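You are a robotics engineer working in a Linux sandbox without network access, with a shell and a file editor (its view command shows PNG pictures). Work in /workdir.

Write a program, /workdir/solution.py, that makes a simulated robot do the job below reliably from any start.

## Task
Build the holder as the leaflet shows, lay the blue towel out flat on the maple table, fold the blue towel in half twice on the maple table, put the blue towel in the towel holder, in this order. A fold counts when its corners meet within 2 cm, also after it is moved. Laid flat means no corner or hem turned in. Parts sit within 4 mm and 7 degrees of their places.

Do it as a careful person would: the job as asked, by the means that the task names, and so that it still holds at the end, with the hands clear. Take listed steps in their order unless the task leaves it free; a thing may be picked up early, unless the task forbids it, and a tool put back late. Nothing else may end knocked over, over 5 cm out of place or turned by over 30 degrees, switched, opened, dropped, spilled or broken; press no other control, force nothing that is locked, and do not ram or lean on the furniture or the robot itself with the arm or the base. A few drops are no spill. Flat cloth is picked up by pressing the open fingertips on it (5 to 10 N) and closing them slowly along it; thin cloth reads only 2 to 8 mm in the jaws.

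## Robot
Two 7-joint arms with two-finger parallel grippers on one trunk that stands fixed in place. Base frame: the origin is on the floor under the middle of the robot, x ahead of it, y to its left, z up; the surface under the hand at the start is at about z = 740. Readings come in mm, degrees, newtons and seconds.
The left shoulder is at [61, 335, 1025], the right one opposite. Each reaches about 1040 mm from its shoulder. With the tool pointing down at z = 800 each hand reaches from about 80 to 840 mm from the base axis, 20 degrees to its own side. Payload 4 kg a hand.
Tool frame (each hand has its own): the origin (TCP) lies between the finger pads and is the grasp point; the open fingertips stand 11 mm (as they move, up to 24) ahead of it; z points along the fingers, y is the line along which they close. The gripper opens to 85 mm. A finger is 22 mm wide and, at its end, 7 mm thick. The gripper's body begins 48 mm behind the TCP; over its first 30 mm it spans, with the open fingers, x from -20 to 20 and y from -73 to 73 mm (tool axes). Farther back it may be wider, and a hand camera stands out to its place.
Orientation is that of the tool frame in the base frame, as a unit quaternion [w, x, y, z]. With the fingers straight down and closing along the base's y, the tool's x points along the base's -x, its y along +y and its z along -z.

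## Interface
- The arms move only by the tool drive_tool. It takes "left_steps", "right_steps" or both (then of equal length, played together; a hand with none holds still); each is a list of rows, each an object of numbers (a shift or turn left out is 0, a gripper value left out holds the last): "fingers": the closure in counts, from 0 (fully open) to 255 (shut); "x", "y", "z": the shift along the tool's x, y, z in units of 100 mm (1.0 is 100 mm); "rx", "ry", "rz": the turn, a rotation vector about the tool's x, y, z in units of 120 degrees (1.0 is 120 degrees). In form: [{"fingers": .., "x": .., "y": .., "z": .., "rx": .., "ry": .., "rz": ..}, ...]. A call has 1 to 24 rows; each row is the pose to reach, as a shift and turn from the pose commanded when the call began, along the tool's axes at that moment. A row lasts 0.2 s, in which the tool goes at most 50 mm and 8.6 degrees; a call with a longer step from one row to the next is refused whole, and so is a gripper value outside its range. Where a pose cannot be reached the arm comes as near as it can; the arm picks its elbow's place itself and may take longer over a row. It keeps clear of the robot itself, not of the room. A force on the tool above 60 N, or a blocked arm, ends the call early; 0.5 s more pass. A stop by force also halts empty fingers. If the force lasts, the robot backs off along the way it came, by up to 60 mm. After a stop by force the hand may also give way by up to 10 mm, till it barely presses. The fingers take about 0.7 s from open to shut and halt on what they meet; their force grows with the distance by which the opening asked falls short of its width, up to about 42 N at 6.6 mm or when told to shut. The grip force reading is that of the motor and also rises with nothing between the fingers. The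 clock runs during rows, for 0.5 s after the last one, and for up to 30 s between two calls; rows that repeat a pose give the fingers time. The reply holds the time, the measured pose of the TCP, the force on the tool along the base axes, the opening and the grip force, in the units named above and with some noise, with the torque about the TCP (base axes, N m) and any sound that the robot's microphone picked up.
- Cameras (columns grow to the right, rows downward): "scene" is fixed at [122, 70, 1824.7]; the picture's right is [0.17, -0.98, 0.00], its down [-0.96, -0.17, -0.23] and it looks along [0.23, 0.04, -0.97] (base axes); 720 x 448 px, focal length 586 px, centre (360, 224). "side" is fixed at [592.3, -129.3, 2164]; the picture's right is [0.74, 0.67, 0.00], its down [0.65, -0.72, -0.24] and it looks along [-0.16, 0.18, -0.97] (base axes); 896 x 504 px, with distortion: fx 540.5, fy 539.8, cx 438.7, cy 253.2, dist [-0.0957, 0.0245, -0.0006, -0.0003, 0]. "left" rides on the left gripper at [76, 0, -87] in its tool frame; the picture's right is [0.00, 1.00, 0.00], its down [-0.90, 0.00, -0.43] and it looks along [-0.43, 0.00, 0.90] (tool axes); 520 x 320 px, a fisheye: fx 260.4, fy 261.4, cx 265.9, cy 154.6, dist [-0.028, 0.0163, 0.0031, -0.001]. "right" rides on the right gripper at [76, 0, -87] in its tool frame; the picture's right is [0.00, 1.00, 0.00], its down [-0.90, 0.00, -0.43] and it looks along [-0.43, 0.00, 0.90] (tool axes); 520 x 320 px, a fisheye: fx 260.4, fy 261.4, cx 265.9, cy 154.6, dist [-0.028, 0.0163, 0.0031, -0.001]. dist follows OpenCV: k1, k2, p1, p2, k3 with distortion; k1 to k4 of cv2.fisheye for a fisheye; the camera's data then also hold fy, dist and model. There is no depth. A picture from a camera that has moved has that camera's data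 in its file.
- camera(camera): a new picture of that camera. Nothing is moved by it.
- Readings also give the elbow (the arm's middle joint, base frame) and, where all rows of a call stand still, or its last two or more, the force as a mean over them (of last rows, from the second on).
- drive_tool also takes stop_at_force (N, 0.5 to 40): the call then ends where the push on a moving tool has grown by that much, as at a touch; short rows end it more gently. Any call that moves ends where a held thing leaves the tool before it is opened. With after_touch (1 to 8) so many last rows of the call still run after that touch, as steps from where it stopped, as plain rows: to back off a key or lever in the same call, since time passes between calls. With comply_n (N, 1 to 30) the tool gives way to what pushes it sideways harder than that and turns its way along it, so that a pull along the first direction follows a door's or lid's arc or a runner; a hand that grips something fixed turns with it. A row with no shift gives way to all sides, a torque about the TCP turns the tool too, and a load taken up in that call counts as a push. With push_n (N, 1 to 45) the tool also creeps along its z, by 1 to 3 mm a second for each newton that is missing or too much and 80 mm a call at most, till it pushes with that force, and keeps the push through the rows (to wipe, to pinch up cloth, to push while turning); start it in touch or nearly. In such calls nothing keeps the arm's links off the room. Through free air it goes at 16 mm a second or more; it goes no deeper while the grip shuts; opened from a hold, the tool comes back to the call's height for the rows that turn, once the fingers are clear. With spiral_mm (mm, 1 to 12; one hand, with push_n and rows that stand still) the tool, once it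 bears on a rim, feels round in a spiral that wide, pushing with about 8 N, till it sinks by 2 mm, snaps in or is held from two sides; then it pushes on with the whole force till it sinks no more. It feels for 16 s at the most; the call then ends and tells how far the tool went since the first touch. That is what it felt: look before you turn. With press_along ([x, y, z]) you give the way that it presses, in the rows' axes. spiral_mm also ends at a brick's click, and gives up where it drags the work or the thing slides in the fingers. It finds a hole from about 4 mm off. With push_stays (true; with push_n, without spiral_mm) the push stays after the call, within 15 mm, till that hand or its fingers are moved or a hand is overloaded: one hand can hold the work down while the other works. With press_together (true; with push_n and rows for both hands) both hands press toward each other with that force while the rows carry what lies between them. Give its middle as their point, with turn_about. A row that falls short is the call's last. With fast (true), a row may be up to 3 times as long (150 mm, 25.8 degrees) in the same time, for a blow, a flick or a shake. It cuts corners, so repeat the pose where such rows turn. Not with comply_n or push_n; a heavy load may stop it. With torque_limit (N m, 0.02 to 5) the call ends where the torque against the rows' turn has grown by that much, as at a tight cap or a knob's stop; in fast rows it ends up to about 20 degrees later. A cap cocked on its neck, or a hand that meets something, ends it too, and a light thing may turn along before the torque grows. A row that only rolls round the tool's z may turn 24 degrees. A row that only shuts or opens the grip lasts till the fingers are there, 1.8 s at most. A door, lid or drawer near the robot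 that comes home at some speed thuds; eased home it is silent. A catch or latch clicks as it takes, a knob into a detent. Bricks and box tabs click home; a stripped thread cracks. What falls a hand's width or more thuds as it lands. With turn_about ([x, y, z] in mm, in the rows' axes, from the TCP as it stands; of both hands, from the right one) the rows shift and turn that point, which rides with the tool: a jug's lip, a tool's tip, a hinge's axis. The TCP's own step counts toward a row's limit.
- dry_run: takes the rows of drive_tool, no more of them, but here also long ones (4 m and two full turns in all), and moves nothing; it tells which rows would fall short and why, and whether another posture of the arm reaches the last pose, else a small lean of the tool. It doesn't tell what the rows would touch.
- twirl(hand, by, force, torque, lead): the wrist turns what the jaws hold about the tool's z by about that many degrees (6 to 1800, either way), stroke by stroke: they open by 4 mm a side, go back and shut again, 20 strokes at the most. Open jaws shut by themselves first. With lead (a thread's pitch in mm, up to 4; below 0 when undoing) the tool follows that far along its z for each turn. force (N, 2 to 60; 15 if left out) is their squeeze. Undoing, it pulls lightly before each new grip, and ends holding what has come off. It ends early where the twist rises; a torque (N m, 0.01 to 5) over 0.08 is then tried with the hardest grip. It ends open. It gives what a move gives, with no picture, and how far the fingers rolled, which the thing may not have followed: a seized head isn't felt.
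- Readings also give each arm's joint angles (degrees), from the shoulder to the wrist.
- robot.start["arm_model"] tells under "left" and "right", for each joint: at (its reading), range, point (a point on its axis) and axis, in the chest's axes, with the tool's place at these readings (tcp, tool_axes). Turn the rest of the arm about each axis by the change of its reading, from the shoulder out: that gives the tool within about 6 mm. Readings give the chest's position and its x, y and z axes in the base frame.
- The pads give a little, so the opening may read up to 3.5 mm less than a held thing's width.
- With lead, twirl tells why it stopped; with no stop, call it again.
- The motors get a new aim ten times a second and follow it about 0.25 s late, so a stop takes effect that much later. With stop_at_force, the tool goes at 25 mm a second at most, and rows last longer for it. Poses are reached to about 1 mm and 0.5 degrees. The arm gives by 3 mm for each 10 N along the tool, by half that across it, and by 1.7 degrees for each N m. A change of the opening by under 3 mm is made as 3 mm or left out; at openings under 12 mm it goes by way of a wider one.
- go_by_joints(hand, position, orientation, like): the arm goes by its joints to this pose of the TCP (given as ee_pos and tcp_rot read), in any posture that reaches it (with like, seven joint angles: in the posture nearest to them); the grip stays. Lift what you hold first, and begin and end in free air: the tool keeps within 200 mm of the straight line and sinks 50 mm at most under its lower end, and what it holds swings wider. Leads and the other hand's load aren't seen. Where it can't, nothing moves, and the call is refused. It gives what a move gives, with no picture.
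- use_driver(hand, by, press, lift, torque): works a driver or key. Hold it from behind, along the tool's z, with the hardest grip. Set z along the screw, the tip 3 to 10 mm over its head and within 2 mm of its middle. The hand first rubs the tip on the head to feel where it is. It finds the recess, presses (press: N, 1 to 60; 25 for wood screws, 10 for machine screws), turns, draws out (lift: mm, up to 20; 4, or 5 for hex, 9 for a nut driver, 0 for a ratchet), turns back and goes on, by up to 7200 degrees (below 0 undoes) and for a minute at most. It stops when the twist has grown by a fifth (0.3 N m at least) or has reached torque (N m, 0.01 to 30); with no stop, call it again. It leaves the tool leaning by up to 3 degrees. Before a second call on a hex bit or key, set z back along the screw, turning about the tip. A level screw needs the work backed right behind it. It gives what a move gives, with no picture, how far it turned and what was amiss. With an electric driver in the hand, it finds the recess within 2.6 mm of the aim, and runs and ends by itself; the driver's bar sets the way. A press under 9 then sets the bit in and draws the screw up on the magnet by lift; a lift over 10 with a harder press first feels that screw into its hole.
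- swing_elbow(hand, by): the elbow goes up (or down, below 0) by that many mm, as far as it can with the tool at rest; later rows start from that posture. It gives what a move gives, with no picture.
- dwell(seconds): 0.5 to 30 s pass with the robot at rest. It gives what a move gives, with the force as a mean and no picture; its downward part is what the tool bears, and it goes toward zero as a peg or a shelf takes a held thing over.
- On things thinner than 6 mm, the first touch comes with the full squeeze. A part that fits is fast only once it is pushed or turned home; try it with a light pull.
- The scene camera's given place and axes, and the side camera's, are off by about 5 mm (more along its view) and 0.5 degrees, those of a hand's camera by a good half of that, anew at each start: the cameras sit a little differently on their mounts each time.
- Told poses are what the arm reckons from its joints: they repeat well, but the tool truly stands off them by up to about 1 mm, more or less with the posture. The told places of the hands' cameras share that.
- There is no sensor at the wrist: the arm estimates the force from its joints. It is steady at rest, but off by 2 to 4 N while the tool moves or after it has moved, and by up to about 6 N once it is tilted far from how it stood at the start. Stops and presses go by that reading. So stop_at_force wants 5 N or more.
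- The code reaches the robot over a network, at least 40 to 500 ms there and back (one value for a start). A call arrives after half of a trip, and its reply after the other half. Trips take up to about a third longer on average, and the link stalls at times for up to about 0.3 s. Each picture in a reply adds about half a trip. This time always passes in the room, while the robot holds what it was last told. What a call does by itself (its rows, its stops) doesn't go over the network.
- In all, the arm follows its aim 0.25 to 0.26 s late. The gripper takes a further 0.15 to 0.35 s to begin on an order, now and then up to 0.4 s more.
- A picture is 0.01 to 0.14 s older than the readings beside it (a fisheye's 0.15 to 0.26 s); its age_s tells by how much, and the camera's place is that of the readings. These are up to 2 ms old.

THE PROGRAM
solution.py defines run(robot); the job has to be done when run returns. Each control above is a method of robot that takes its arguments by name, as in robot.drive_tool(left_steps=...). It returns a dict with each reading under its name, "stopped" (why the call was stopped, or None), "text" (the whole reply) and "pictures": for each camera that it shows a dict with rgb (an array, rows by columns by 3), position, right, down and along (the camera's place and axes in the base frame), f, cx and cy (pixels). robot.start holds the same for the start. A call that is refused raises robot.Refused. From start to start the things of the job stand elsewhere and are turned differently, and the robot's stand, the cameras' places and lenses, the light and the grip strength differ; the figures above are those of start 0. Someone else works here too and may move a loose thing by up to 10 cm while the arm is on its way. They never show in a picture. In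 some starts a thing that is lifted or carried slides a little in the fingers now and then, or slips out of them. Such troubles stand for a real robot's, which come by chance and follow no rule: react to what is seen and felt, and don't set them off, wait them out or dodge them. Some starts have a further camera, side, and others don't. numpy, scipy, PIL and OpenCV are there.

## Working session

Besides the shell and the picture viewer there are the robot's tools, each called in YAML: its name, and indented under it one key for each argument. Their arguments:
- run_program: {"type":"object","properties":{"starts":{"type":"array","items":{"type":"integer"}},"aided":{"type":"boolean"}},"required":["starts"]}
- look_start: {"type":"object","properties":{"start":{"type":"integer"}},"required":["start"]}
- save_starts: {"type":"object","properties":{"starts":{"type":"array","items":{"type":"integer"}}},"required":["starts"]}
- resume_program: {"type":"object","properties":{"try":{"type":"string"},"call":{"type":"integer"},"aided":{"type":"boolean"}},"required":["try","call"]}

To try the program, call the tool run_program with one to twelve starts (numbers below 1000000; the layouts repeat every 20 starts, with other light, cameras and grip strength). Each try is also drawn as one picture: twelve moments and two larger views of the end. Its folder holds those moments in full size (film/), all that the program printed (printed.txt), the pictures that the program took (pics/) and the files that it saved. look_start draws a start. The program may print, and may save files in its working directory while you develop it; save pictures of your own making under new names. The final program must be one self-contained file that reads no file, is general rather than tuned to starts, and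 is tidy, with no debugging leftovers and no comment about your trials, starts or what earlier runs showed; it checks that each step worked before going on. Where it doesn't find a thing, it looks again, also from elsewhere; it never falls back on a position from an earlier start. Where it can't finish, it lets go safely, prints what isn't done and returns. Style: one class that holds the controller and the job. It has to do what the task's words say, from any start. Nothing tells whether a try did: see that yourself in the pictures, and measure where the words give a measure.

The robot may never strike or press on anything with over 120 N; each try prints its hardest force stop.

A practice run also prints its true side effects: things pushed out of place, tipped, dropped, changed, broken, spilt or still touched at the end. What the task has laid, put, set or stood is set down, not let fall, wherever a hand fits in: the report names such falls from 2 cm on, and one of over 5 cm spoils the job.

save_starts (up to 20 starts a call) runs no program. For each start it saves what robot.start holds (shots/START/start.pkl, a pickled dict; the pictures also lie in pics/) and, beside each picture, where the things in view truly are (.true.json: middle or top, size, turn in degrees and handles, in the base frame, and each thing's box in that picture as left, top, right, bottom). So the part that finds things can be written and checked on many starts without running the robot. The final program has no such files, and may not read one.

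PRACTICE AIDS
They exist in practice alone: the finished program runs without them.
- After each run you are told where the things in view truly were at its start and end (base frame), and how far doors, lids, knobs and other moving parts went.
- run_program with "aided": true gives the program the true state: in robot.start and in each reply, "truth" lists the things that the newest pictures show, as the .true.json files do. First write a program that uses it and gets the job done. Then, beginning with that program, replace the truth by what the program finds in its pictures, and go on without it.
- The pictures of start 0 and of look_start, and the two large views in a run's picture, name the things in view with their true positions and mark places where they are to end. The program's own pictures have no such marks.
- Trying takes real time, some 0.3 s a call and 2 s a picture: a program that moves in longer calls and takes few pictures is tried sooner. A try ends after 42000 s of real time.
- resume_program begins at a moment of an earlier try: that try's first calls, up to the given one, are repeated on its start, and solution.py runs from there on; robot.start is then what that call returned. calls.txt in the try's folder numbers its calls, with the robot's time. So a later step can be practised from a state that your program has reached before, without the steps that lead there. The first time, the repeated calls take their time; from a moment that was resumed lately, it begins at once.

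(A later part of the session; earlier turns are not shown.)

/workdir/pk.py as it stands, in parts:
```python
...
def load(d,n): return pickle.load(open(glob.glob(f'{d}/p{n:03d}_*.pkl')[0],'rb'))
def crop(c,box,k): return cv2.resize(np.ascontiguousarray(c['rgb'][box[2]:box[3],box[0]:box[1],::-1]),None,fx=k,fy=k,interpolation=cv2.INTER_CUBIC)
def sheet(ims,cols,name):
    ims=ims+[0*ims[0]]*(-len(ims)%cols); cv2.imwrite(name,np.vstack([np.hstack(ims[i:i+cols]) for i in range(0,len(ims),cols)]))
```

```bash
cd /workdir; cat src/c_see.py; sed -n 245,325p src/a_head.py
```

```text
    # ------------------------------------------------------------------ seeing

    def look(self, hand):
        return self.develop(hand, self.robot.camera(camera=hand)['pictures'][hand], self.width(hand))

    def develop(self, hand, picture, width=OPEN):
        """Turn a hand camera's picture into a view with maps of the materials in it."""
        rgb = picture['rgb'].astype(np.float32)
        view = SimpleNamespace(
            hand=hand, told=np.array(picture['position'], float),
            told_axes=np.array([picture['right'], picture['down'], picture['along']], float).T,
            focal=np.array([picture['f'], picture['fy']]), centre=np.array([picture['cx'], picture['cy']]),
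            dist=np.array(picture['dist'], float), grey=cv2.GaussianBlur(rgb.mean(2), (0, 0), 0.7))
        self.aim(view)
        x, y = np.meshgrid(*((np.arange(n) - c) / f for n, c, f in zip(rgb.shape[1::-1], view.centre, view.focal)))
        angle = radius = np.hypot(x, y) + 1e-9
        for _ in range(3):
            angle = radius / np.polyval([*view.dist[::-1], 1], angle ** 2)
        view.rays = np.dstack([x * np.sin(angle) / radius, y * np.sin(angle) / radius, np.cos(angle)])
        if width > OPEN - 5:
            fingers = (y > 0.56) | ((y > 0.12) & (abs(x) > 0.30) & (abs(x) < 0.28 + 1.7 * y))
        else:
            fingers = (abs(x) < 0.1) | ((y > 0.07) & (abs(x) < 0.23)) | (y > 0.27)
        view.free = (~fingers & (radius < 0.97)).astype(np.float32)
        view.free[[0, 1, -2, -1]] = 0
        red, green, blue = np.moveaxis(np.log(cv2.GaussianBlur(rgb, (0, 0), 0.8) + 4), -1, 0)
        warm, cool = red - green, blue - green
        table = (overhead(view, view.free, TABLE) > 0.99) & (abs(GRID[..., 0] - 390) < 170)
        light, peak, *tones = (overhead(view, image, TABLE)[table]
                               for image in (green, cv2.dilate(rgb.max(2), np.ones((3, 3))), warm, cool))
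        maple = (light > np.percentile(light, 80) - 0.35) & (peak < 252) & (tones[1] < -0.15)
        if maple.sum() > self.tint[hand][0]:
            self.tint[hand] = maple.sum(), *(np.median(tone[maple]) for tone in tones)
        warm, cool = warm - self.tint[hand][1], cool - self.tint[hand][2]
        redness = warm + 0.45 * cool        # shadows leave this as it is
        level = np.percentile(view.grey[view.free > 0], 75)
        lit = np.clip((view.grey / level - 0.12) / 0.15, 0, 1)
        view.walnut = np.clip((redness - 0.075) / 0.04, -1, 1) * lit * view.free
        slope = np.hypot(np.hypot(*np.gradient(np.log(view.grey + 0.1 * level))),
                         np.hypot(*np.gradient(np.clip(redness, -0.02, 0.17))) * 5 * lit)
        view.ridge = (slope / np.hypot(cv2.dilate(slope, np.ones((5, 5))), 0.05)) ** 2 * view.free
        view.blueness = cool - warm         # 0 on the table, 0.4 on white and over 1 on the towel's blue
        return view

    def aim(self, view):
        """Place the view's camera by what is known of its mount."""
        shift, turn = self.mount[view.hand][:3], self.mount[view.hand][3:]
        view.place = view.told + view.told_axes @ shift
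        view.axes = view.told_axes @ Rotation.from_rotvec(turn, degrees=True).as_matrix()

    def edges(self, view, thing, others, span):
        """The part's visible outline points, their normals, and how many pixels off the edge is found."""
        points, normals = outline(thing, view.place)
        step = normals * np.linalg.norm(points - view.place, axis=1, keepdims=True) / view.focal[0]
        offsets = np.arange(-span - 1, span + 1.1, 0.5)
        probes = points[:, None] + offsets[:, None] * step[:, None]
        keep = sample(view, view.free, probes).min(1) > 0.99
        for other in others:
            keep &= ~hits(other, view.place, points + 3 * step) & ~hits(other, view.place, points)
        profile = sample(view, view.grey, probes)
        rise = (profile[:, 2:] - profile[:, :-2]) / (profile.mean(1, keepdims=True) + 15)
        peak = np.argmax((rise * np.exp(-(offsets[1:-1] / span) ** 2 / 2))[:, 1:-1], 1) + 1
        before, top, after = (rise[np.arange(len(rise)), peak + k] for k in (-1, 0, 1))
        found = offsets[peak + 1] + 0.25 * np.clip((after - before) / np.maximum(2 * top - before - after, 1e-6), -2, 2)
        return points[keep], normals[keep], found[keep], np.clip(top[keep] / 0.12, 0, 1) ** 2

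    def fit(self, thing, views, others=(), calibrate=False, spans=(9, 6, 4, 3, 2.5, 2.5)):
        """Move the part, and if asked the camera's mount, onto the edges seen. Gives the share that fits."""
        hand, share = views[0].hand, 0.0
        spread = np.array([30, 30, 10, 1, 3, 3, 3, 0.3, 0.3, 0.3])      # part, edge blur, camera shift and turn
        spread[3:] *= 1 if calibrate else 1e-3
        for span in spans:
            rows, found, weights = [], [], []
            for view in views:
                points, normals, offsets, strength = self.edges(view, thing, others, span)
                rays = points - view.place
                gain = normals * view.focal[0] / np.linalg.norm(rays, axis=1, keepdims=True)
                rows.append(np.column_stack([
                    gain[:, :2], np.radians(np.cross(points - thing.middle, gain)[:, 2]), np.ones(len(gain)),
                    -gain @ view.axes, -np.radians(np.cross(rays, gain)) @ view.axes]))
                found.append(offsets)
                weights.append(strength)
            rows, found, weights = np.vstack(rows), np.concatenate(found), np.concatenate(weights)
            if len(found) < 20:
                return 0.0
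            prior = np.concatenate([np.zeros(4), -self.mount[hand] * calibrate])
            error = found
            for width in (span, span / 2, span / 4, span / 4):
                weighted = rows.T * weights / (1 + (error / width) ** 2)
                change = np.linalg.solve(weighted @ rows + np.diag(spread ** -2.0),
                                         weighted @ found + prior * spread ** -2.0)
                error = found - rows @ change
            vars(thing).update(vars(standing(BASE, thing.middle[:2] + change[:2], TABLE, thing.yaw + change[2])))
            if calibrate:
                self.mount[hand] = self.mount[hand] + change[4:]
                for view in views:
                    self.aim(view)
            share = float(np.mean((abs(error) < 1.2) & (weights > 0.1)))
        return share

    def see_slats(self, views):
        """The loose slats that show in the views."""
        grooves = [standing(GROOVE, local(self.base, 0, side * GROOVE_OFFSET), TABLE + BASE[2] - GROOVE[2], self.base.yaw)
                   for side in (-1, 1)]
        table = standing((600, 1110, 0), (420, self.base.middle[1] + 305), TABLE, 0)
        known = [self.slat_place(name) for name in self.seated]
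        sizes, found = [SIDE, SIDE, CROSS][len(known):], []
        while sizes:
            for view in views:
                rays = view.rays @ view.axes.T
                ground = view.place[:2] + rays[..., :2] * (TABLE - view.place[2]) / np.minimum(rays[..., 2:], -0.01)
                on_base, *others = (hits(thing, view.place, view.place + rays)
                                    for thing in (self.base, *grooves, *known, *found))
                new = view.free * inside(table, ground) * ~np.any(others, 0)
                plain = sum(cv2.erode(new * region, np.ones((5, 5))) for region in (on_base, ~on_base))
                maps = np.dstack([np.where(on_base, 0.5, view.walnut) * new, (view.ridge - 0.3) * plain])
                view.unexplained = cv2.GaussianBlur(maps.astype(np.float32), (0, 0), 0.6)
            score, slat = best_slat(sizes, views)
            self.say(slat and f'  see{len(views)} {score:.2f} {slat.size[0]} {slat.middle} {slat.yaw:.0f} up{slat.axes[:, 2] * 10}' or 'none', [])
            if score < 0.3:
                break
            slat.score = score
            found.append(slat)
            sizes.remove(slat.size)
        return found

    def towel_in(self, views, z=TABLE + 2):
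        """The towel's outline and top views of what all views agree on at this height; None if it does not show."""
        tones = [np.where(overhead(view, view.free, z) > 0.99, overhead(view, view.blueness, z), np.nan) for view in views]
        low, high = (np.nan_to_num(extreme.reduce(tones)) for extreme in (np.fmin, np.fmax))
        pale = np.clip((low - 0.2) / 0.1, 0, 1)
        near = cv2.dilate((high > 0.8).astype(np.uint8), disc(23))
        _, labels = cv2.connectedComponents(near * (pale > 0.5))
        areas = np.bincount(labels[high > 0.8], minlength=2)[1:]
        if areas.max() * CELL ** 2 < 5000:
            return None
        cloth = (labels == areas.argmax() + 1) & (low > 0.35 * cv2.dilate(low, disc(5)))
        cloth = cv2.morphologyEx(cloth.astype(np.uint8), cv2.MORPH_CLOSE, disc(9))
        shape = max(cv2.findContours(cloth, cv2.RETR_EXTERNAL, cv2.CHAIN_APPROX_NONE)[0], key=len)
        outline = GRID[shape[:, 0, 1], shape[:, 0, 0]]
        corners, stray = four_sides(outline)
        return SimpleNamespace(
            blue=np.clip((low - 0.55) / 0.3, 0, 1), white=pale * np.clip((1 - high) / 0.3, 0, 1), cloth=cloth,
            other=(pale > 0.5) & (near == 0), outline=outline, corners=corners, stray=stray, middle=GRID[cloth > 0].mean(0),
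            sides=np.linalg.norm(corners - np.roll(corners, -1, 0), axis=1))
            notch, plain = sample(view, view.ridge, points).mean(1)
            facing = unit(view.place - points[0, 8]) @ axes @ normal
            scores[flip] += max(facing, 0) ** 2 * (notch - plain - 0.06) * sample(view, view.free, points).min()
    return part(slat.size, slat.middle, slat.axes * max(scores, key=scores.get))


def disc(cells):
    return cv2.getStructuringElement(cv2.MORPH_ELLIPSE, (cells, cells))


def read(image, xy):
    """A top view's values at these places."""
    cells = np.clip(np.rint((xy - GRID[0, 0]) / CELL).astype(int), 0, np.array(image.shape) - 1)
    return image[cells[..., 0], cells[..., 1]]


def own_corners(towel):
    """The places on the towel's outline that look most like its own corners, with the ways of the long and short hem."""
    patch = np.array(list(product((5, 13, 21, 29), np.arange(3, 40, 3.0))))
    rim = np.array([(-6, b) for b in range(-6, 37, 6)] + [(a, -6) for a in range(0, 25, 6)], float)
    found = []
    for yaw, turn in product(range(0, 360, 6), (90, -90)):
        ways = np.array([heading(yaw), heading(yaw + turn)])
        places = towel.outline[:, None] + patch @ ways
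        blue, white = read(towel.blue, places), read(towel.white, places)
        bare = 1 - read(towel.cloth, towel.outline[:, None] + rim @ ways).mean(1)
        for margin in MARGINS:
            off = abs(wrap(patch[:, 1] - margin, 0, STRIPES))
            scores = blue[:, (off > 10) & (patch[:, 1] > 4)].mean(1) * white[:, off < 5].mean(1) * bare ** 2
            found += [(scores[i], i, ways) for i in np.argsort(-scores)[:40]]
    corners = []
    for score, i, ways in sorted(found, key=lambda entry: -entry[0]):
        if len(corners) < 6 and all(np.linalg.norm(towel.outline[i] - corner.xy) > 30 for corner in corners):
            corners.append(SimpleNamespace(xy=towel.outline[i], hems=ways, score=score))
    return corners


def hems(towel):
    """For each hem that starts at a likely corner: its length, how far it shows, and its two ends.

    An end has its xy, its score, and the ways along the hem and into the cloth.
    """
    corners = own_corners(towel)
    for length, order in zip(TOWEL, (1, -1)):
        ends = [SimpleNamespace(xy=corner.xy, score=corner.score, along=corner.hems[::order][0], into=corner.hems[::order][1])
                for corner in corners]
        for end in ends:
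            runs = (towel.outline - end.xy) @ end.along - 0.6 * abs((towel.outline - end.xy) @ end.into)
            xy = towel.outline[runs.argmax()]
            back = unit(end.xy - xy)
            tip = SimpleNamespace(xy=xy, score=0.4, along=back, into=heading(wrap(bearing(back) + 90, bearing(end.into), 180)))
            yield length, runs.max(), end, next(
                (other for other in ends if other.score > 0.6 and np.linalg.norm(other.xy - xy) < 25
                 and other.along @ tip.along > 0.8 and other.into @ tip.into > 0.7), tip)


def four_sides(points):
    """The corners of four straight sides along an outline, anticlockwise from near right, and how far it strays."""
    corners = cv2.boxPoints(cv2.minAreaRect(points.astype(np.float32))).astype(float)
    for _ in range(2):
        lines = []
        for a, b in zip(corners, np.roll(corners, -1, 0)):
            across = unit([a[1] - b[1], b[0] - a[0]])
            along, off = (points - a) @ (b - a) / np.sum((b - a) ** 2), (points - a) @ across
            side = (abs(along - 0.5) < 0.44) & (abs(off) < 25)
            slope, start = np.polyfit(along[side], off[side], 1) if side.sum() > 10 else (0, 0)
            lines.append(np.cross([*(a + start * across), 1], [*(b + (start + slope) * across), 1]))
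        meetings = np.cross(np.roll(lines, 1, 0), lines)
        corners = meetings[:, :2] / meetings[:, 2:]
    strays = [abs(cv2.pointPolygonTest(shape.astype(np.float32), tuple(map(float, point)), True))
              for shape, others in ((corners, points), (points, corners)) for point in others]
    return np.array(sorted(corners, key=lambda corner: bearing(corner - corners.mean(0)))), max(strays)


def measures(towel, size, stray):
    """Whether the towel lies as an oblong of this size, from which its outline strays by no more than this."""
    return towel.stray < stray and np.all(abs(towel.sides - [*size, *size]) < stray + 3)


def striped_middle(towel, xy, across):
    """The point near xy that the top layer's stripes show to be midway between its long hems."""
```

```bash
cd /workdir; cat src/d_build.py
```

```text
    # ------------------------------------------------------------------ building the holder

    def slat_place(self, name):
        """Where a slat belongs on the base as last seen."""
        base, top = self.base, TABLE + BASE[2]
        if name == 'cross':
            return standing(CROSS, local(base, NOTCH_OFFSET), top, base.yaw + 90)
        return standing(SIDE, local(base, 0, GROOVE_OFFSET if name == 'left' else -GROOVE_OFFSET), top - GROOVE[2], base.yaw)

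    def see_base(self, views):
        """Find the base in the views, and with it the mount of a camera not yet calibrated. True if it was found."""
        view = views[-1]
        guesses = [(self.base.middle[:2], self.base.yaw)] if self.base else []
        for xy, yaw in chain(guesses, oblongs(overhead(view, view.walnut, TABLE + BASE[2]), BASE, 20, 0.4)):
            known, mount = self.base, self.mount[view.hand]
            self.base = standing(BASE, xy, TABLE, yaw)
            slats = [self.slat_place(name) for name in self.seated]
            if self.fit(self.base, views, slats, view.hand not in self.calibrated, (9, 9, 9, 6, 6, 4, 3, 2.5, 2.5)) > 0.7:
                return True
            self.base, self.mount[view.hand] = known, mount
            for other in views:
                self.aim(other)
        return False

    def find_base(self, hand, yaw=None):
        """Look for the base where it was, then from higher up along the table."""
        places = [(np.array([380.0, y]), 1180) for y in (-200, -50, -350, 150)]
        self.use(hand)
        for xy, height in ([(self.base.middle[:2], 1060)] if self.base else []) + places:
            for _ in range(2):
                self.travel({hand: self.vantage(hand, xy, height, yaw)}, hold=1)
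                if not self.see_base([self.look(hand)]):
                    break
                if height < 1100 and np.linalg.norm(self.base.middle[:2] - xy) < 30:
                    return
                xy, height = self.base.middle[:2], 1060
        raise RuntimeError('the base of the holder was not found')

    def calibrate(self, hand):
        """Learn how the hand's camera sits from views of the base with the hand turned and shifted."""
        for _ in range(3):
            self.find_base(hand)
            views = []
            for yaw, across in ((-260, 0), (-180, 80), (-180, -80), (-100, 0)):
                aim = self.vantage(hand, local(self.base, 0, across), 1035, self.base.yaw + yaw)
                if self.reaches(hand, aim):
                    with suppress(RuntimeError):
                        self.travel({hand: aim}, hold=1)
                        views.append(self.look(hand))
            if len(views) > 1 and self.see_base(views):
                self.calibrated.add(hand)
                return
        raise RuntimeError('a camera could not be calibrated')

    def inspect(self, slat):
        """Three views across a slat, from the hand that is nearer to it."""
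        hand, xy = 'left' if slat.middle[1] > 0 else 'right', slat.middle[:2]
        self.use(hand)
        yaw = wrap(slat.yaw - 90, self.easy_yaw(hand, xy), 180)
        views = []
        for slant in (-21, 0, 21):
            self.travel({hand: self.vantage(hand, xy, 1030, yaw, slant, 14)}, widths={hand: OPEN}, hold=1)
            views.append(self.look(hand))
        return views

    def find_slat(self, size, near):
        """Look for a slat of this size near a place, then all along the table. Gives it and the others seen."""
        for spot in (near, *(np.array([380.0, y]) for y in (500, 300, 100, -100, -300))):
            hand = 'left' if spot[1] > 0 else 'right'
            self.use(hand)
            self.travel({hand: self.vantage(hand, spot, 1150, -180)}, widths={hand: OPEN}, hold=1)
            slats = self.see_slats([self.look(hand)]) or [standing(size, spot, TABLE, 0)]
            guess = min(slats, key=lambda slat: np.linalg.norm(slat.middle[:2] - spot))
            for _ in range(3):
                slats = self.see_slats(self.inspect(guess))
                slat = min((slat for slat in slats if slat.size == size), default=None,
                           key=lambda slat: np.linalg.norm(slat.middle[:2] - near) - 400 * slat.score)
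                if slat is None:
                    break
                if np.linalg.norm((slat.middle - guess.middle)[:2]) < 45 and abs(wrap(slat.yaw - guess.yaw, 0, 180)) < 20:
                    return slat, [other for other in slats if other is not slat]
                guess = slat
        raise RuntimeError('a slat was not found')

    def stand(self, size):
        """Where on the base the left hand leaves a slat for the right one."""
        return standing(size, local(self.base, 0, 50), TABLE + BASE[2], self.base.yaw)

    def plan(self, hand, slat, name, along=0.0):
        """The most upright grip on the slat's faces with which the hand brings it to its seat, else to the stand."""
        goals = [(name, False)] + [(name, True)] * (name == 'cross') if (hand, name) != ('left', 'right') else []
        for goals in (goals, [('stand', False)] * (hand == 'left')):
            for pitch, yaw, (goal, turned) in product(sorted(range(-36, 29, 2), key=abs), (-180, 0), goals):
                plan = SimpleNamespace(grip=pose([along, 0, slat.size[2] / 2 - BITE], yaw, pitch), size=slat.size,
                                       goal=goal, turned=turned)
                tilts = (-6, 6) if goal in HANDS else (0,)
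                aims = [self.holding(hand, thing, plan.grip) + pose([0, 0, up], 0, tilt)
                        for thing, some in ((slat, (0,)), (self.target(plan), tilts))
                        for up, tilt in product((-5, max(0, CARRY - foot(thing))), some)]
                if all(self.reaches(hand, aim, 5) and abs(self.posture(hand, aim)[0] - 180 - aim[3]) < 162 for aim in aims):
                    return plan
        return None

    def target(self, plan):
        seat = self.stand(plan.size) if plan.goal == 'stand' else self.slat_place(plan.goal)
        return standing(seat.size, seat.middle[:2], foot(seat), seat.yaw + 180 * plan.turned)

    def grasp(self, hand, thing, grip, width, depth):
        """Move in along the fingers and close on a slat that is this wide. True if the hand has it."""
        aim = self.holding(hand, thing, grip)
        back = pose(-frame(*aim[3:])[:, 2], 0)
        self.travel({hand: aim + (depth + 14) * back}, widths={hand: min(width + 14, OPEN)})
        if not self.go({hand: aim}, step=8, stop_at_force=10):
            self.go({hand: self.at[hand] + 3 * back})
        if np.linalg.norm(self.at[hand][:3] - aim[:3]) < 8:
            self.grip([hand], 0)
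            if abs(self.width(hand) - width) < 4.5:
                self.held[hand] = width - 6
                return True
        self.let_go(hand, width)
        return False

    def let_go(self, hand, width=SIDE[1]):
        self.grip([hand], min(width + 14, OPEN))
        self.shift([hand], -(BITE + 25) * self.axes(hand)[:, 2], step=25)

    def lift(self, hand, thing):
        """Raise a grasped slat to where it clears the others and the towel."""
        self.shift([hand], [0, 0, CARRY + 25 - foot(thing)], step=14, ease=True)

    def crowding(self, slat, others):
        """The direction in which a lying slat has to move for the fingers to fit beside it, if any."""
        across = heading(slat.yaw + 90)
        for side, other in product((1, -1), others):
            beside = slat.middle[:2] + side * np.outer(np.arange(0, slat.size[2] / 2 + 42, 4), across)
            if other.axes[2, 2] > 0.7 and inside(other, beside, 6).any():
                return -side * across
        return None

    def nudge(self, hand, slat, toward):
        """Press on the slat, on its upper edge if it stands steeply, and drag it."""
        steep = abs(slat.axes[2, 2]) > 0.6
        spot = slat.middle + slat.axes @ (np.sign(slat.axes[2]) * slat.size / 2 * [0, 1, steep])
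        aim = pose(spot + [*(4 * toward * steep), 0], wrap(slat.yaw, self.easy_yaw(hand, spot), 180))
        self.travel({hand: aim + pose([0, 0, 20], 0)}, widths={hand: 0})
        self.go({hand: aim - pose([0, 0, 10], 0)}, step=4, stop_at_force=6)
        self.shift([hand], [*(toward * (70 if steep else 45)), 0], step=3, push_n=8 if steep else 12)
        self.shift([hand], [0, 0, 40])

    def turn_upright(self, giver, taker, slat, name, end):
        """Pick a lying slat up by its edges and pass it to the other hand. Gives that hand's plan."""
        side, face = 1 if taker == 'left' else -1, np.sign(slat.axes[2, 1])
        meeting = standing(slat.size, (410, self.base.middle[1] + 215), CARRY,
                           20 * side + 90 * (1 + face * side), 0, 45 * face)
        depth = 4 + drawn_back(slat.size[2])
        for along, pitch, yaw in product((32 * end, -32 * end), sorted(range(-20, 21, 4), key=abs), (-180, 0)):
            edges = pose([along, -face * depth, 0], yaw, pitch, -90 * face * np.cos(np.radians(yaw)))
            plan = self.plan(taker, meeting, name, -along)
            if plan and all(self.reaches(giver, self.holding(giver, thing, edges), -35) for thing in (slat, meeting)):
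                break
        else:
            return None
        if not self.grasp(giver, slat, edges, slat.size[2], depth):
            return None
        self.lift(giver, slat)
        self.go({giver: self.holding(giver, meeting, edges)}, step=30, ease=True)
        taken = self.grasp(taker, meeting, plan.grip, SIDE[1], BITE + 25)
        if not taken:
            self.go({giver: self.holding(giver, standing(slat.size, meeting.middle[:2], TABLE - 2, meeting.yaw, 0, 90 * face), edges)},
                    step=8, stop_at_force=9)
        self.let_go(giver, slat.size[2])
        self.use(taker)
        return plan if taken else None

    def approach(self, hand, plan):
        """Carry the held slat to the base, and see where the base is now."""
        over = standing(plan.size, local(self.base, 45, 135), CARRY, self.target(plan).yaw)
        self.go({hand: self.holding(hand, over, plan.grip)}, step=35, ease=True, hold=1)
        if not self.see_base([self.look(hand)]):
            self.find_base(hand, self.at[hand][3])
        self.say(f'base {self.base.middle[:2]} {self.base.yaw:.2f}', [hand])

    def seat_slat(self, hand, plan):
        """Lower the held slat into its place by feel. True if it is there."""
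        seat = self.target(plan)
        depth = rim = {'cross': 48.0, 'stand': 0.0}.get(plan.goal, GROOVE[2])

        def aim(along, across, height, tilt=0.0):
            xy = local(seat, along + seat.size[2] / 2 * np.sin(np.radians(tilt)), across)
            return self.holding(hand, standing(seat.size, xy, foot(seat) + rim + height, seat.yaw, tilt), plan.grip)

        def lower(along, across=0.0, end=-depth - 3):
            """Come down at this offset till the slat bears, and tell how far under the rim that is."""
            self.go({hand: aim(along, across, end)}, step=4, stop_at_force=9)
            return aim(0, 0, 0)[2] - self.tip(hand)[2]

        def hop(sunk, along):
            self.play({hand: [self.at[hand] + pose([0, 0, 2], 0), aim(along, 0, 2 - sunk)]})
            return lower(along)

        if plan.goal == 'stand':
            self.go({hand: aim(0, 0, 30)}, step=30, ease=True)
            lower(0, 0, -12)
            return True
        aside = 17 * np.sign((self.base.middle - seat.middle)[:2] @ heading(seat.yaw + 90))
        for lead, wide in ((1, 3.5), (-1, 5.0), (1, 7.0), (-1, 9.0)):
            self.go({hand: aim(7 * lead, aside, 30)}, step=30, ease=True)
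            # Setting the slat down beside its seat levels it in the fingers and gives the rim's height.
            rim -= lower(7 * lead, aside, -14)
            self.say(f'rim {rim:.1f}', [hand])
            self.shift([hand], [0, 0, 4])
            sweep = np.interp(np.arange(15), [0, 7, 12, 14], [-wide, wide, -wide, 0])
            if plan.goal == 'cross':
                self.play({hand: [aim(7 * lead, -wide, 3), *(aim(7 * lead, across, -3.5) for across in sweep)]})
                sunk = lower(7 * lead)
                self.say(f'swept {sunk:.1f}', [hand])
                if 4 < sunk < 19:       # only one end is in its notch
                    self.play({hand: [aim(7 * lead, 1.5 * across, -sunk - 3.5) for across in sweep]})
                    sunk = lower(7 * lead)
                    self.say(f'swept again {sunk:.1f}', [hand])
                offsets = SEARCH if sunk > 16 else ()
            else:
                back, tilt = -lead * 3 * wide, lead * 6
                self.play({hand: [aim(back, -wide, 3, tilt), *(aim(back, across, -3.5, tilt) for across in sweep),
                                  aim(back, 0, -8, tilt), aim(back / 2, 0, -8, tilt), aim(0, 0, -8, tilt),
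                                  aim(lead, 0, -8, tilt / 2)]})
                sunk = lower(lead)
                self.say(f'swept {sunk:.1f}', [hand])
                offsets = lead * np.arange(3.5, 14, 2.5) if sunk > 3 else ()
            for along in offsets:
                if sunk < depth - 2.5:
                    sunk = hop(sunk, along)
                    self.say(f'hop {along} {sunk:.1f}', [hand])
            if sunk >= depth - 2.5:
                return True
            self.shift([hand], [0, 0, 2 * max(sunk, 0) + 12], step=10)
            self.approach(hand, plan)
            seat = self.target(plan)
        self.go({hand: aim(0, aside, 30)}, step=30, ease=True)
        lower(0, aside, -14)
        return False

    def sits(self, hand, name):
        """Whether the slat's upper edge is felt at its proper height near both ends."""
        seat = self.slat_place(name)
        for along in (-65, 65):
            xy = local(seat, along)
            aim = self.footing(hand, xy, wrap(seat.yaw, self.at[hand][3], 180), 0, foot(seat) + seat.size[2])
            self.go({hand: aim + pose([0, 0, 20], 0)}, widths={hand: 0}, hold=2)
            self.go({hand: aim - pose([0, 0, 8], 0)}, step=3, stop_at_force=8)
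            self.press([hand], 12)
            off = self.tip(hand)[2] - aim[2]
            self.say(f'top {name} {off:.1f}', [hand])
            self.shift([hand], [0, 0, 25])
            if abs(off) > 3.5:
                return False
        return True

    def pick_slat(self, name, slat, others, misses):
        """Take the slat as it stands or lies, or else move it to lie better. Gives the hand that has it and its plan."""
        hand, other = ('left', 'right') if slat.middle[1] > 120 else ('right', 'left')
        on_base = inside(self.base, slat.middle[:2])
        away = self.crowding(slat, others + [self.slat_place(seated) for seated in self.seated])
        self.use(hand)
        if slat.axes[2, 2] > 0.96 and misses % 3 < 2:
            plan = self.plan(hand, slat, name)
            if not plan or not self.grasp(hand, slat, plan.grip, SIDE[1], BITE):
                return hand, None
            if on_base and slat.size == SIDE:
                self.shift([hand], [0, 0, TABLE + BASE[2] + 30 - foot(slat)], step=14, ease=True)
            else:
                self.lift(hand, slat)
                self.approach(hand, plan)
            return hand, plan
        if abs(slat.axes[2, 2]) < 0.6 and away is None and misses % 3 < 2:
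            plan = self.turn_upright(hand, other, slat, name, (-1) ** misses)
            if plan:
                self.approach(other, plan)
            return other, plan
        rising = slat.axes[:2, 2] * np.sign(slat.axes[2, 2])
        if away is None and 0.1 < abs(slat.axes[2, 2]) < 0.98:
            away = -unit(rising)
        elif away is None:
            away = heading(wrap(slat.yaw, 0, 180) - 90 * np.sign(slat.middle[1] - self.base.middle[1] - 200))
        self.nudge(hand, slat, away)
        return hand, None

    def install(self, name):
        """Bring a slat to its seat, wherever it stands or has fallen."""
        size, near, misses, passed = self.slat_place(name).size, np.array([380.0, 540.0]), 0, False
        for _ in range(16):
            if passed or inside(self.base, near, 40):
                self.find_base('right')
            slat, others = (self.stand(size), []) if passed else self.find_slat(size, near)
            misses = misses + 1 if np.linalg.norm(slat.middle[:2] - near) < 6 and not passed else 0
            near, passed = slat.middle[:2], False
            try:
                hand, plan = self.pick_slat(name, slat, others, misses)
                if plan:
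                    there = self.seat_slat(hand, plan)
                    near, misses, passed = self.tip(hand)[:2], -1, plan.goal == 'stand'
                    self.let_go(hand)
                    if there and not passed and self.sits(hand, name):
                        return self.seated.append(name)
            except InterruptedError as slip:
                near, misses = slip.args[0], -1
                self.say('SLIPPED')
                self.set_down()
        raise RuntimeError('a slat did not go into its place')

    def build_holder(self):
        for hand in ('right', 'left'):
            self.calibrate(hand)
        for name in ('right', 'left', 'cross'):
            self.install(name)
```

```bash
cd /workdir; cat src/y_dev.py lab2.py e63.py; cat nd.py pk.py
```

```text
import pickle, time, sys
np.set_printoptions(precision=1, suppress=True, linewidth=200)
class Spy:
    def __init__(s, robot):
        s.r = robot; s.Refused = robot.Refused; s.start = robot.start; s.n = 0; s.calls = 0; s.truth = robot.start.get('truth'); s.T = time.time(); s.last = None
        if 'left_ee_pos' not in s.start or 'chest position' not in s.start: s.start = s.dwell(seconds=0.5)
    def camera(s, camera):
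        r = s.r.camera(camera=camera); s.n += 1; s.calls += 1; c = dict(r['pictures'][camera])
        if 'truth' in r: c['truth'] = s.truth = r['truth']
        c['reading'] = s.last and {k: v for k, v in s.last.items() if k not in ('pictures', 'text', 'arm_model', 'truth')}
        pickle.dump(c, open(f'p{s.n:03d}_{camera}_{sys._getframe(2).f_code.co_name.replace("_", "")}.pkl', 'wb')); return r
    def __getattr__(s, name):
        def f(**k):
            r = getattr(s.r, name)(**k); s.calls += 1
            if 'left_ee_pos' in r: s.last = r
            with open('log.txt', 'a') as o: o.write(f"#{s.calls} {sys._getframe(1).f_code.co_name} { {a: b for a, b in k.items() if 'steps' not in a} } {r['text']}\n")
            return r
        return f
class Dev(TowelJob):
    def say(s, tag, hs=HANDS):
        r = s.reading
        with open('say.txt', 'a') as o: print(tag, f"#{s.robot.calls} t{r['clock']:.0f}({time.time()-s.robot.T:.0f})", (r['stopped'] or '')[:7], *[f"{h[0]}: {s.tip(h)} F{r[h+'_contact_force']} w{r[h+'_grip_width']}" for h in hs], file=o)
    inject = 0; rng = None
    def play(s, paths, widths=None, **k):
        h = next(iter(paths))
        if s.inject and h in s.held and s.held[h] > 2 and not k and not widths and len(paths[h]) > 4:
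            s.rng = s.rng or np.random.default_rng(int(s.robot.start['left_ee_pos'][0] * 1000 + s.robot.start['pictures']['left']['f'] * 100))
            if s.rng.random() < 0.3:
                s.inject -= 1; i = int(s.rng.integers(2, len(paths[h]))); w = s.held.pop(h) + 6
                TowelJob.play(s, {h: paths[h][:i + 1]}, {h: [0] * (i - 1) + [w + 12] * 2}); s.say('INJECT', [h]); s.held = {}
                raise InterruptedError(s.tip(h)[:2])
        return TowelJob.play(s, paths, widths, **k)
    def true(s, name, cam=None):
        if cam: s.robot.camera(cam)
        return [t for t in s.robot.truth if t['name'] == name]
    def layout(s):
        B = s.true('slat board')[0]['centre']
        L = [(360,461),(397,461),(392,469),(395,462),(367,467),(367,461),(390,461),(380,465),(380,415),(371,460),(369,470),(405,469),(380,468),(364,569),(359,466),(409,411),(384,466),(372,567),(396,462),(385,520)]
        return int(np.argmin(np.linalg.norm(np.array(L) - B[:2], axis=1)))
    def towel_in(s, views, *a):
        t = TowelJob.towel_in(s, views, *a); T = s.true('blue towel') if s.robot.truth else []
        m = f'SEE p{s.robot.n} ' + (f'stray {t.stray:.0f} sides {t.sides.round()} mid {t.middle.round()}' if t else 'none')
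        if T:
            C = np.array(T[0]['own_corners']); d = lambda i, j: round(float(np.linalg.norm(C[i] - C[j])))
            m += f" | open {T[0]['lies_open']} top {T[0]['top_z']:.0f} L {d(0,3)} {d(1,2)} S {d(0,1)} {d(2,3)} D {d(0,2)} {d(1,3)} {(C - [0,0,740]).astype(int).tolist()}".replace(', ', ',')
        s.say(m, []); return t
    def cn(s, tag='', cam='scene'):
        r = s.robot.r.camera(camera=cam); T = [t for t in r['truth'] if t['name'] == 'blue towel']
        if not T: s.say(tag + ' unseen', []); return None
        C = np.array(T[0]['own_corners']); d = lambda i, j: round(float(np.linalg.norm(C[i] - C[j])))
        s.say(f"{tag} open {T[0]['lies_open']} top {T[0]['top_z']:.0f} L {d(0,3)} {d(1,2)} S {d(0,1)} {d(2,3)} D {d(0,2)} {d(1,3)} {(C - [0,0,740]).astype(int).tolist()}".replace(', ', ','), []); return C
    def load(s, mounts):
        s.mount = {h: np.array(m) for h, m in mounts.items()}; s.calibrated = set(HANDS); s.robot.truth = s.robot.r.camera(camera='scene')['truth']
        B = [t for t in s.true('towel holder') if 'centre' in t][0]; s.base = standing(BASE, B['centre'][:2], TABLE, B['yaw'] + 90)
class Batch(Dev):
    ims = []; stage = ''; assemble = True; snaps = {}; limit = 3300; rounds = 0; again = 0; folded = False
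    W2, D3, D4, WN = (57, 55, 59), (112, 116, 109), (112, 116, 109), 48
    def snap(s, hand, tag, box=(130, 390, 100, 290), k=1.0):
        c = s.robot.r.camera(camera=hand)['pictures'][hand]['rgb'][box[2]:box[3], box[0]:box[1]]
        im = cv2.resize(np.ascontiguousarray(c[..., ::-1]), (260, 190), interpolation=cv2.INTER_AREA)
        cv2.putText(im, tag, (3, 14), 0, 0.5, (0, 0, 255), 1, cv2.LINE_AA); s.ims.append(im)
    def sheet(s, cols, name='sheet.png'):
        ims = s.ims + [0 * s.ims[0]] * (-len(s.ims) % cols)
        cv2.imwrite(name, np.vstack([np.hstack(ims[i:i + cols]) for i in range(0, len(ims), cols)]))
    def note(s, tag, extra='', T=None):
        T = [t for t in (T or s.robot.r.camera(camera='scene')['truth']) if t['name'] == 'blue towel']
        with open('note.txt', 'a') as o: print(repr((tag, s.robot.calls, T[0]['own_corners'] if T else None, [s.width(h) for h in HANDS], T[0]['top_z'] if T else 0, extra)), file=o)
    def cn(s, tag):
        if s.stage in '234' and tag in ('closed', 'hung', 'low') or s.stage + tag in ('4over', '4free'): s.note(s.stage + tag)
        if tag in s.snaps.get(s.stage, ()): s.snap('left', f'{s.stage}{tag} {s.width("left")}')
    def begin(s, stage, t):
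        s.stage = stage; s.folded |= stage == '1'
        s.note('at' + stage, t and (round(t.stray), t.sides.round().tolist()), s.robot.truth); s.say('BEGIN ' + stage, [])
        if time.time() - s.robot.T > s.limit and stage != '5': raise RuntimeError('time')
    def accept(s):
        s.rounds += 1; s.say('ACCEPT', []); return s.rounds > s.again
    def narrow(s, t): return s.WN if s.folded and t.cloth.sum() * 4 < 0.62 * 390 * 270 else PINCH
    def find_slat(s, *a):
        if s.robot.calls > 300: raise RuntimeError('slow assembly')
        return Dev.find_slat(s, *a)
    def job(s):
        try:
            if s.assemble: s.build_holder(); s.say('BUILT', [])
            else: [s.calibrate(hand) for hand in ('right', 'left')]
            open('mount.txt', 'w').write(repr({h: m.tolist() for h, m in s.mount.items()}))
            s.pack_towel()
        except (RuntimeError, InterruptedError, s.robot.Refused) as e: print('FAILED', repr(e))
        finally:
            if s.ims: s.sheet(7)
V2 = dict(A=(40, 22, 9, 8.2), B=(40, 14, 9, 8.2), C=(44, 22, 9, 8.2), D=(44, 14, 7, 7.0), E=(48, 24, 9, 8.2), F=(37, 18, 9, 7.7), G=(84, 24, 9, 7.7), H=(42, 22, 16, 10.2))
V3 = [(20, 16), (26, 17), (20, 20), (14, 16), (20, 12), (26, 21)]
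VT = [(40, 9, 6, 16), (40, 3, 6, 16), (40, 18, 6, 16), (56, 9, 6, 16), (82, 9, 6, 16), (40, 9, 0, 24), (32, 9, 6, 16), (44, 9, 6, 8)]
class Exp(Batch):
    PUSH, EASE = 9, 8.2
    def pic(s, tag): s.robot.camera('left'); s.note('pic', (tag, s.robot.n), s.robot.truth)
    def cn(s, tag):
        if s.stage in '234' and tag in ('closed', 'hung', 'low') or s.stage + tag in ('4over', '4free'): s.note(s.stage + tag); s.now = s.lastC
        if s.stage == '2' and tag in ('tent', 'closed', 'lifted') or s.stage in '34' and tag in ('touch', 'closed') or s.stage == 'O' and s.folded and tag == 'lifted': s.pic(s.stage + tag)
    def note(s, tag, extra='', T=None):
        T = T or s.robot.r.camera(camera='scene')['truth']; B = [t for t in T if t['name'] == 'blue towel']
        s.lastC = np.array(B[0]['own_corners']) if B else None; Batch.note(s, tag, extra, T)
    def veto(s): return False
    def tents(s, towel, names):
        a, b, c, d = towel.corners
        right, left = (striped_middle(towel, (near + far) / 2, unit(far - near)) for near, far in ((a, b), (d, c)))
        for i, (W, push, splay, inset) in enumerate(names):
            grips, middle, turn = crease_grips(towel, right, left, (inset, 15), (-180, -360), splay)
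            aims = placed(grips, middle, turn); way = dict.fromkeys(HANDS, (0, 0))
            if i == 0: s.touch(aims, W)
            else:
                s.go({h: aim + pose([0, 0, 14], 0) for h, aim in aims.items()}, widths=dict.fromkeys(HANDS, W), hold=3)
                s.go({h: aim + pose(drawn_back(W) * frame(*aim[3:])[:, 2], 0) for h, aim in aims.items()}, step=8, stop_at_force=9)
            s.note('pre', (W, push, splay, inset))
            s.stroke(way, W, W - 20, push); s.pic('T')
            s.stroke(way, W - 20, W + 1, push); s.shift(HANDS, [0, 0, 16])
        s.shift(HANDS, [0, 0, 60], step=20)
    def pack_towel(s):
        slack = n = r = settled = 0
        for attempt in range(60):
            if time.time() - s.robot.T > s.limit: return
            towel = s.see_towel(); T = s.true('blue towel')[0]; s.before = C = np.array(T['own_corners'])
            off = max(np.linalg.norm(C[3] - C[0]), np.linalg.norm(C[2] - C[1])); M = max(np.linalg.norm(a - b) for a in C for b in C)
            s.PUSH, s.EASE = 7, 7
            try:
                if inside(s.base, towel.outline, -15).any():
                    s.begin('F', towel); s.fetch(towel)
                elif measures(towel, FLAT, 11 + slack):
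                    s.begin('1', towel); s.fold_once(towel); slack = 0
                elif measures(towel, HALF, 17) and off < 18 and T['top_z'] < 762 and s.probes:
                    s.begin('T', towel); s.probes = 0; s.tents(towel, [VT[(s.k // 3 * 2 + i) % 8] for i in range(7)])
                elif measures(towel, HALF, 17) and off < 18 and T['top_z'] < 762:
                    name = 'ACBFDAHE'[(s.k - s.k // 3 - 1 + 3 * n) % 8]
                    W, pause, s.PUSH, s.EASE = V2[name]; n += 1; settled = 0
                    s.begin('2', towel); s.note('var', name, s.robot.truth); s.fold_again(towel, W, pause)
                elif measures(towel, PACKET, 14) and M < 26:
                    s.LEAN, s.PIN = V3[(s.k + r) % 6]; r += 1
                    s.begin('3' if settled < 2 else '4', towel); s.note('var', (s.LEAN, s.PIN), s.robot.truth)
                    if settled < 2: s.settle(towel); settled += 1
                    else: s.stow(towel); s.begin('5', s.see_stowed())
                else:
                    s.begin('O', towel); slack = min(slack + 3 * measures(towel, FLAT, 20), 6)
                    s.open_out(towel, attempt, *((36, 20) if s.folded and towel.cloth.sum() * 4 < 0.62 * 390 * 270 else (PINCH, 0)))
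            except InterruptedError:
                s.say('SLIPPED'); s.set_down()
            except RuntimeError as e:
                if 'time' in str(e): return
                s.say('STUCK'); s.set_down()
def run(robot):
    J = Exp(Spy(robot)); J.k = k = J.layout() % 12; J.assemble = False; J.limit = 2700; J.probes = k % 3 == 0
    open('V.txt', 'w').write('')
    J.job()
    if k == 0: raise SystemError
import sys,glob,numpy as np
run=int(sys.argv[1]); only=sys.argv[2:]
f=lambda v:','.join(str(int(round(x))) for x in v)
for d in sorted(glob.glob(f'runs/{run:03d}_start*')):
    if only and d[-3:] not in only: continue
    try: N=[eval(l) for l in open(d+'/note.txt')]
    except FileNotFoundError: print(d[-3:],'no notes'); continue
    o=[d[-3:]+' '+open(d+'/V.txt').read().replace("'",'').replace(' ','')]
    for tag,calls,c,w,top,ex in N:
        if tag in('closed','hung','low') or tag[1:] in ('low','over'): continue
        if c is None: o.append(tag+'?'); continue
        c=np.array(c); M=max(np.linalg.norm(a-b) for a in c for b in c); d0=c-c[0]
        if tag in('pic','pre'): continue
        if tag=='var': o.append(str(ex).replace(' ','')); continue
        ex=f' {ex[0]}|{f(ex[1])}' if ex else ''
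        if tag=='at1': o.append(f'\n  at1#{calls} D{np.linalg.norm(c[0]-c[2])-np.linalg.norm(c[1]-c[3]):.0f}{ex.split("|")[0]}')
        elif tag=='at2': o.append(f'at2 {f((c[3]-c[0])[:2])}/{f((c[2]-c[1])[:2])}{ex}')
        elif tag[1:]=='closed': o.append(f'w{w[0]}/{w[1]}')
        elif tag[1:]=='hung': o.append(f'h[{f(d0[1:,2])}]')
        elif M<70: o.append(f'\n   {tag}#{calls} M{M:.0f} c1:{f(d0[1,:2])} c2:{f(d0[2,:2])} c3:{f(d0[3,:2])} t{top-740:.0f}{ex}')
        else: o.append(f'{tag}#{calls}{ex.split("|")[0]}')
    print(*o)
import pickle,sys,glob,cv2,numpy as np
def load(d,n): return pickle.load(open(glob.glob(f'{d}/p{n:03d}_*.pkl')[0],'rb'))
def crop(c,box,k): return cv2.resize(np.ascontiguousarray(c['rgb'][box[2]:box[3],box[0]:box[1],::-1]),None,fx=k,fy=k,interpolation=cv2.INTER_CUBIC)
def sheet(ims,cols,name):
    ims=ims+[0*ims[0]]*(-len(ims)%cols); cv2.imwrite(name,np.vstack([np.hstack(ims[i:i+cols]) for i in range(0,len(ims),cols)]))
```

```bash
cd /workdir; python nd.py 84; for d in runs/084_start348 runs/084_start350; do echo $d; cut -c1-260 $d/say.txt; done
```

```text
340  atO#30 38 atO#61 11 
  at1#86 D8 7 atT#106 4
341  atO#28 40 atO#59 18 
  at1#84 D5 7 at2 0,2/2,1 4|279,195,280,196 A w2.8/0.0 atO#128 11 at2 -2,-2/10,6 6|279,194,279,197 F w2.4/3.2 h[0,46,39]
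342  atO#28 40 atO#59 10 
  at1#84 D11 5 at2 0,1/-2,5 2|280,195,278,195 C w3.1/3.1 h[1,8,2] 
   at3#129 M11 c1:2,-7 c2:4,0 c3:9,1 t19 3|139,198,138,196 (20,20) w3.7/4.4 h[5,9,1]
343  atO#28 39 atO#59 9 
  at1#84 D11 9 atT#104 4
344  atO#26 38 atO#57 16 
  at1#82 D6 6 at2 -2,3/-1,1 4|276,195,276,196 B w4.8/2.8 h[4,11,7] 
   at3#127 M18 c1:1,-4 c2:4,-1 c3:14,3 t17 4|135,198,136,197 (20,12) w6.0/3.6 h[5,13,6] 
   at3#149 M15 c1:2,-3 c2:7,-1 c3:13,3 t18 4|135,198,137,198 (26,21) w5.2/4.8 h[5,11,5]
345  atO#26 35 atO#57 10 
  at1#82 D8 6 at2 2,1/0,5 5|275,194,279,196 F w2.4/1.9 atO#125 15
346  atO#26 36 atO#57 18 
  at1#82 D6 9 atT#102 4
347  atO#28 39 atO#59 20 
  at1#84 D5 11 at2 3,0/2,5 6|277,198,283,195 D w2.3/3.6 h[0,42,43] atO#129 43
348  atO#28 48 atO#59 8 atO#71 5 atO#96 13 
  at1#121 D51 13 atO#141 3
349  atO#28 37 atO#59 10 
  at1#84 D13 4 atT#104 3
350  atO#28 37 atO#59 10 atO#71 5 atO#96 13 
  at1#121 D16 12 atO#141 5 atO#162 6
351  atO#28 36 atO#59 27 
  at1#84 D5 6 at2 -2,3/-2,1 4|275,196,279,195 E w5.3/4.4 h[5,11,6] 
   at3#129 M13 c1:0,-5 c2:5,-1 c3:11,0 t16 4|136,199,139,196 (26,21) w5.3/4.4 h[5,12,5]
runs/084_start348
SEE p13 stray 48 sides [164. 131. 251. 175.] mid [387. 108.] | open 0.27 top 811 L 96 171 S 103 196 D 272 68 [[458,-4,1],[402,83,1],[352,247,1],[470,91,1]] #28 t55(158) 
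BEGIN O #28 t55(158) 
270.0 [362. 248.] 0.40 a-55 i-145 [470.  92.] 1.00 a120 i-150 #28 t55(158) 
gap 139 #45 t103(643) stopped l: [ 328.8  120.1 1146. ] F[1.9, 3.1, -0.9] w3.2 r: [ 471.5  119.8 1145.5] F[-2.5, -0.5, -1.0] w2.9
SEE p15 stray 8 sides [213. 388. 246. 390.] mid [408. 118.] | open 0.83 top 771 L 392 360 S 199 244 D 460 409 [[519,-84,1],[323,-51,1],[275,306,1],[519,308,1]] #59 t136(936) 
BEGIN O #59 t136(936) 
dragged #64 t148(1009)  l: [325.8 233.1 741.1] F[3.7, 1.5, 7.7] w0.0 r: [324.2   3.8 740.9] F[1.5, 0.4, 5.3] w0.0
SEE p17 stray 5 sides [205. 389. 222. 389.] mid [343. 116.] | open 0.77 top 773 L 392 363 S 175 202 D 440 402 [[446,-85,1],[273,-56,1],[244,306,1],[446,307,1]] #71 t156(1045) 
BEGIN O #71 t156(1045) 
390.0 [446. 304.] 0.58 a-84 i-174 [444. -84.] 1.00 a84 i174 #71 t156(1045) 
gap 298 #80 t176(1220)  l: [ 399.3  268.3 1022.7] F[1.9, 0.7, -2.0] w2.5 r: [ 400.6  -30.2 1022.7] F[1.9, 0.6, -0.5] w3.2
SEE p19 stray 13 sides [274. 383. 270. 397.] mid [394. 104.] | open 0.98 top 756 L 366 382 S 260 265 D 482 431 [[527,-97,1],[268,-75,15],[265,307,11],[527,269,1]] #96 t207(1507) 
BEGIN O #96 t207(1507) 
390.0 [532. 276.] 1.00 a-90 i180 [526. -98.] 1.00 a84 i174 #96 t207(1508) 
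gap 284 #105 t229(1662) stopped l: [ 400.2  262.4 1022.9] F[-1.3, -1.6, -0.5] w2.2 r: [ 398.5  -25.8 1023.7] F[1.5, 3.8, 0.0] w3.2
SEE p21 stray 13 sides [266. 375. 274. 399.] mid [394. 132.] | open 0.96 top 755 L 357 385 S 260 265 D 479 428 [[530,-64,1],[271,-51,14],[263,334,2],[525,293,1]] #121 t259(1937) 
BEGIN 1 #121 t259(1937) 
askew 12 #121 t259(1937) 
SEE p23 stray 3 sides [274. 193. 275. 198.] mid [410.  89.] | open 0.51 top 752 L 5 26 S 260 274 D 278 256 [[548,185,1],[288,169,1],[270,186,8],[544,183,3]] #141 t306(2247) 
BEGIN O #141 t306(2247) 
270.0 [272. 186.] 1.00 a-0 i-90 [546. 186.] 0.96 a180 i-90 #141 t306(2247) 
gap 178 #153 t338(2569)  l: [ 310.6  118.  1146.5] F[3.5, 2.9, -3.3] w2.5 r: [ 489.9  117.9 1146.5] F[-3.3, -0.5, 1.2] w2.5
runs/084_start350
SEE p13 stray 37 sides [161. 235. 108. 224.] mid [385. 160.] | open 0.27 top 811 L 96 171 S 103 196 D 272 68 [[458,46,1],[402,133,1],[352,297,1],[470,141,1]] #28 t51(138) 
BEGIN O #28 t51(138) 
270.0 [360. 300.] 0.40 a-56 i-146 [468. 142.] 1.00 a114 i-156 #28 t51(138) 
gap 138 #45 t103(694) stopped l: [ 328.7  143.5 1146.1] F[1.9, 0.4, 0.8] w3.7 r: [ 470.6  143.7 1147.5] F[-3.1, -1.7, -0.1] w2.2
SEE p15 stray 10 sides [222. 386. 224. 377.] mid [410. 141.] | open 0.8 top 778 L 389 346 S 191 218 D 435 404 [[517,-56,1],[329,-22,1],[303,323,1],[521,333,1]] #59 t133(995) 
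BEGIN O #59 t133(995) 
dragged #64 t143(1060)  l: [310.8 256.2 741.3] F[1.5, 1.4, 5.6] w0.0 r: [311.1  27.2 741.1] F[2.5, -1.6, 8.6] w0.0
SEE p17 stray 5 sides [208. 386. 209. 391.] mid [327. 143.] | open 0.75 top 763 L 392 358 S 177 157 D 417 403 [[424,-59,1],[250,-25,1],[279,332,5],[436,333,1]] #71 t150(1095) 
BEGIN O #71 t150(1095) 
390.0 [434. 330.] 0.98 a-90 i180 [420. -56.] 1.00 a84 i174 #71 t150(1096) 
gap 298 #80 t170(1267)  l: [ 400.4  291.6 1022.8] F[-0.5, 0.1, 0.7] w3.0 r: [ 399.6   -6.1 1022.3] F[-0.7, -1.0, -0.4] w3.0
SEE p19 stray 13 sides [271. 394. 276. 393.] mid [395. 148.] | open 1.0 top 755 L 391 378 S 264 273 D 476 462 [[532,-50,1],[269,-37,11],[261,341,9],[534,341,1]] #96 t198(1529) 
BEGIN O #96 t198(1529) 
390.0 [532. 340.] 1.00 a-90 i180 [528. -48.] 1.00 a90 i180 #96 t198(1529) 
gap 298 #105 t217(1678)  l: [ 400.2  291.6 1022.6] F[0.9, -0.9, -0.7] w2.2 r: [ 400.2   -6.3 1022.6] F[-0.5, -0.9, -1.4] w3.0
SEE p21 stray 12 sides [273. 394. 274. 393.] mid [394. 141.] | open 1.0 top 754 L 392 379 S 265 269 D 477 461 [[532,-57,1],[268,-43,11],[262,336,9],[531,335,1]] #121 t245(1946) 
BEGIN 1 #121 t245(1946) 
askew 12 #121 t245(1946) 
SEE p23 stray 5 sides [278. 195. 282. 196.] mid [410. 106.] | open 0.53 top 755 L 3 22 S 262 274 D 273 263 [[547,201,1],[286,184,1],[274,199,11],[548,203,3]] #141 t293(2279) 
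BEGIN O #141 t293(2279) 
270.0 [272. 200.] 1.00 a-0 i-90 [550. 200.] 1.00 a174 i-96 #141 t293(2280) 
SLIPPED #152 t329(2612)  l: [293.6 187.4 740.7] F[3.3, 1.1, 3.6] w40.7 r: [526.2 192.1 740.6] F[-5.4, -3.2, 5.6] w40.3
SEE p25 stray 6 sides [276. 195. 284. 193.] mid [414. 111.] | open 0.51 top 751 L 9 25 S 261 275 D 266 270 [[551,204,1],[290,189,1],[285,212,9],[560,202,2]] #162 t344(2684) 
BEGIN O #162 t344(2684) 
270.0 [286. 214.] 1.00 a-12 i-102 [558. 202.] 1.00 a174 i-96 #162 t344(2684) 
gap 178 #174 t378(2943)  l: [ 310.6  142.7 1145.9] F[3.3, 0.2, -2.4] w1.9 r: [ 489.1  142.7 1146.2] F[-4.6, -0.3, -0.2] w1.9
```

```bash
cd /workdir; ls runs/084_start350 | head -50; cat > t30.py <<'E'
from pk import *
ims=[]
for d,ns in (('runs/084_start350',(14,15,18,19,20,21)),('runs/084_start348',(14,15,18,19,20,21))):
    for n in ns:
        c=load(d,n); im=crop(c,(0,520,0,320),1); cv2.putText(im,f'{d[-3:]} {n}',(3,14),0,0.5,(0,0,255),1); ims.append(im)
sheet(ims,4,'v/a.png')
E
python t30.py
```

```text
V.txt
calls.txt
film
film.png
log.txt
mount.txt
note.txt
p001_right_findbase.pkl
p002_right_findbase.pkl
p003_right_calibrate.pkl
p004_right_calibrate.pkl
p005_right_calibrate.pkl
p006_right_calibrate.pkl
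p007_left_findbase.pkl
p008_left_calibrate.pkl
p009_left_calibrate.pkl
p010_left_calibrate.pkl
p011_left_calibrate.pkl
p012_left_seetowel.pkl
p013_right_seetowel.pkl
p014_left_seetowel.pkl
p015_right_seetowel.pkl
p016_left_seetowel.pkl
p017_right_seetowel.pkl
p018_left_seetowel.pkl
p019_right_seetowel.pkl
p020_left_seetowel.pkl
p021_right_seetowel.pkl
p022_left_seetowel.pkl
p023_right_seetowel.pkl
p024_left_seetowel.pkl
p025_right_seetowel.pkl
p026_left_cn.pkl
pics
printed.txt
say.txt
solution.py
```

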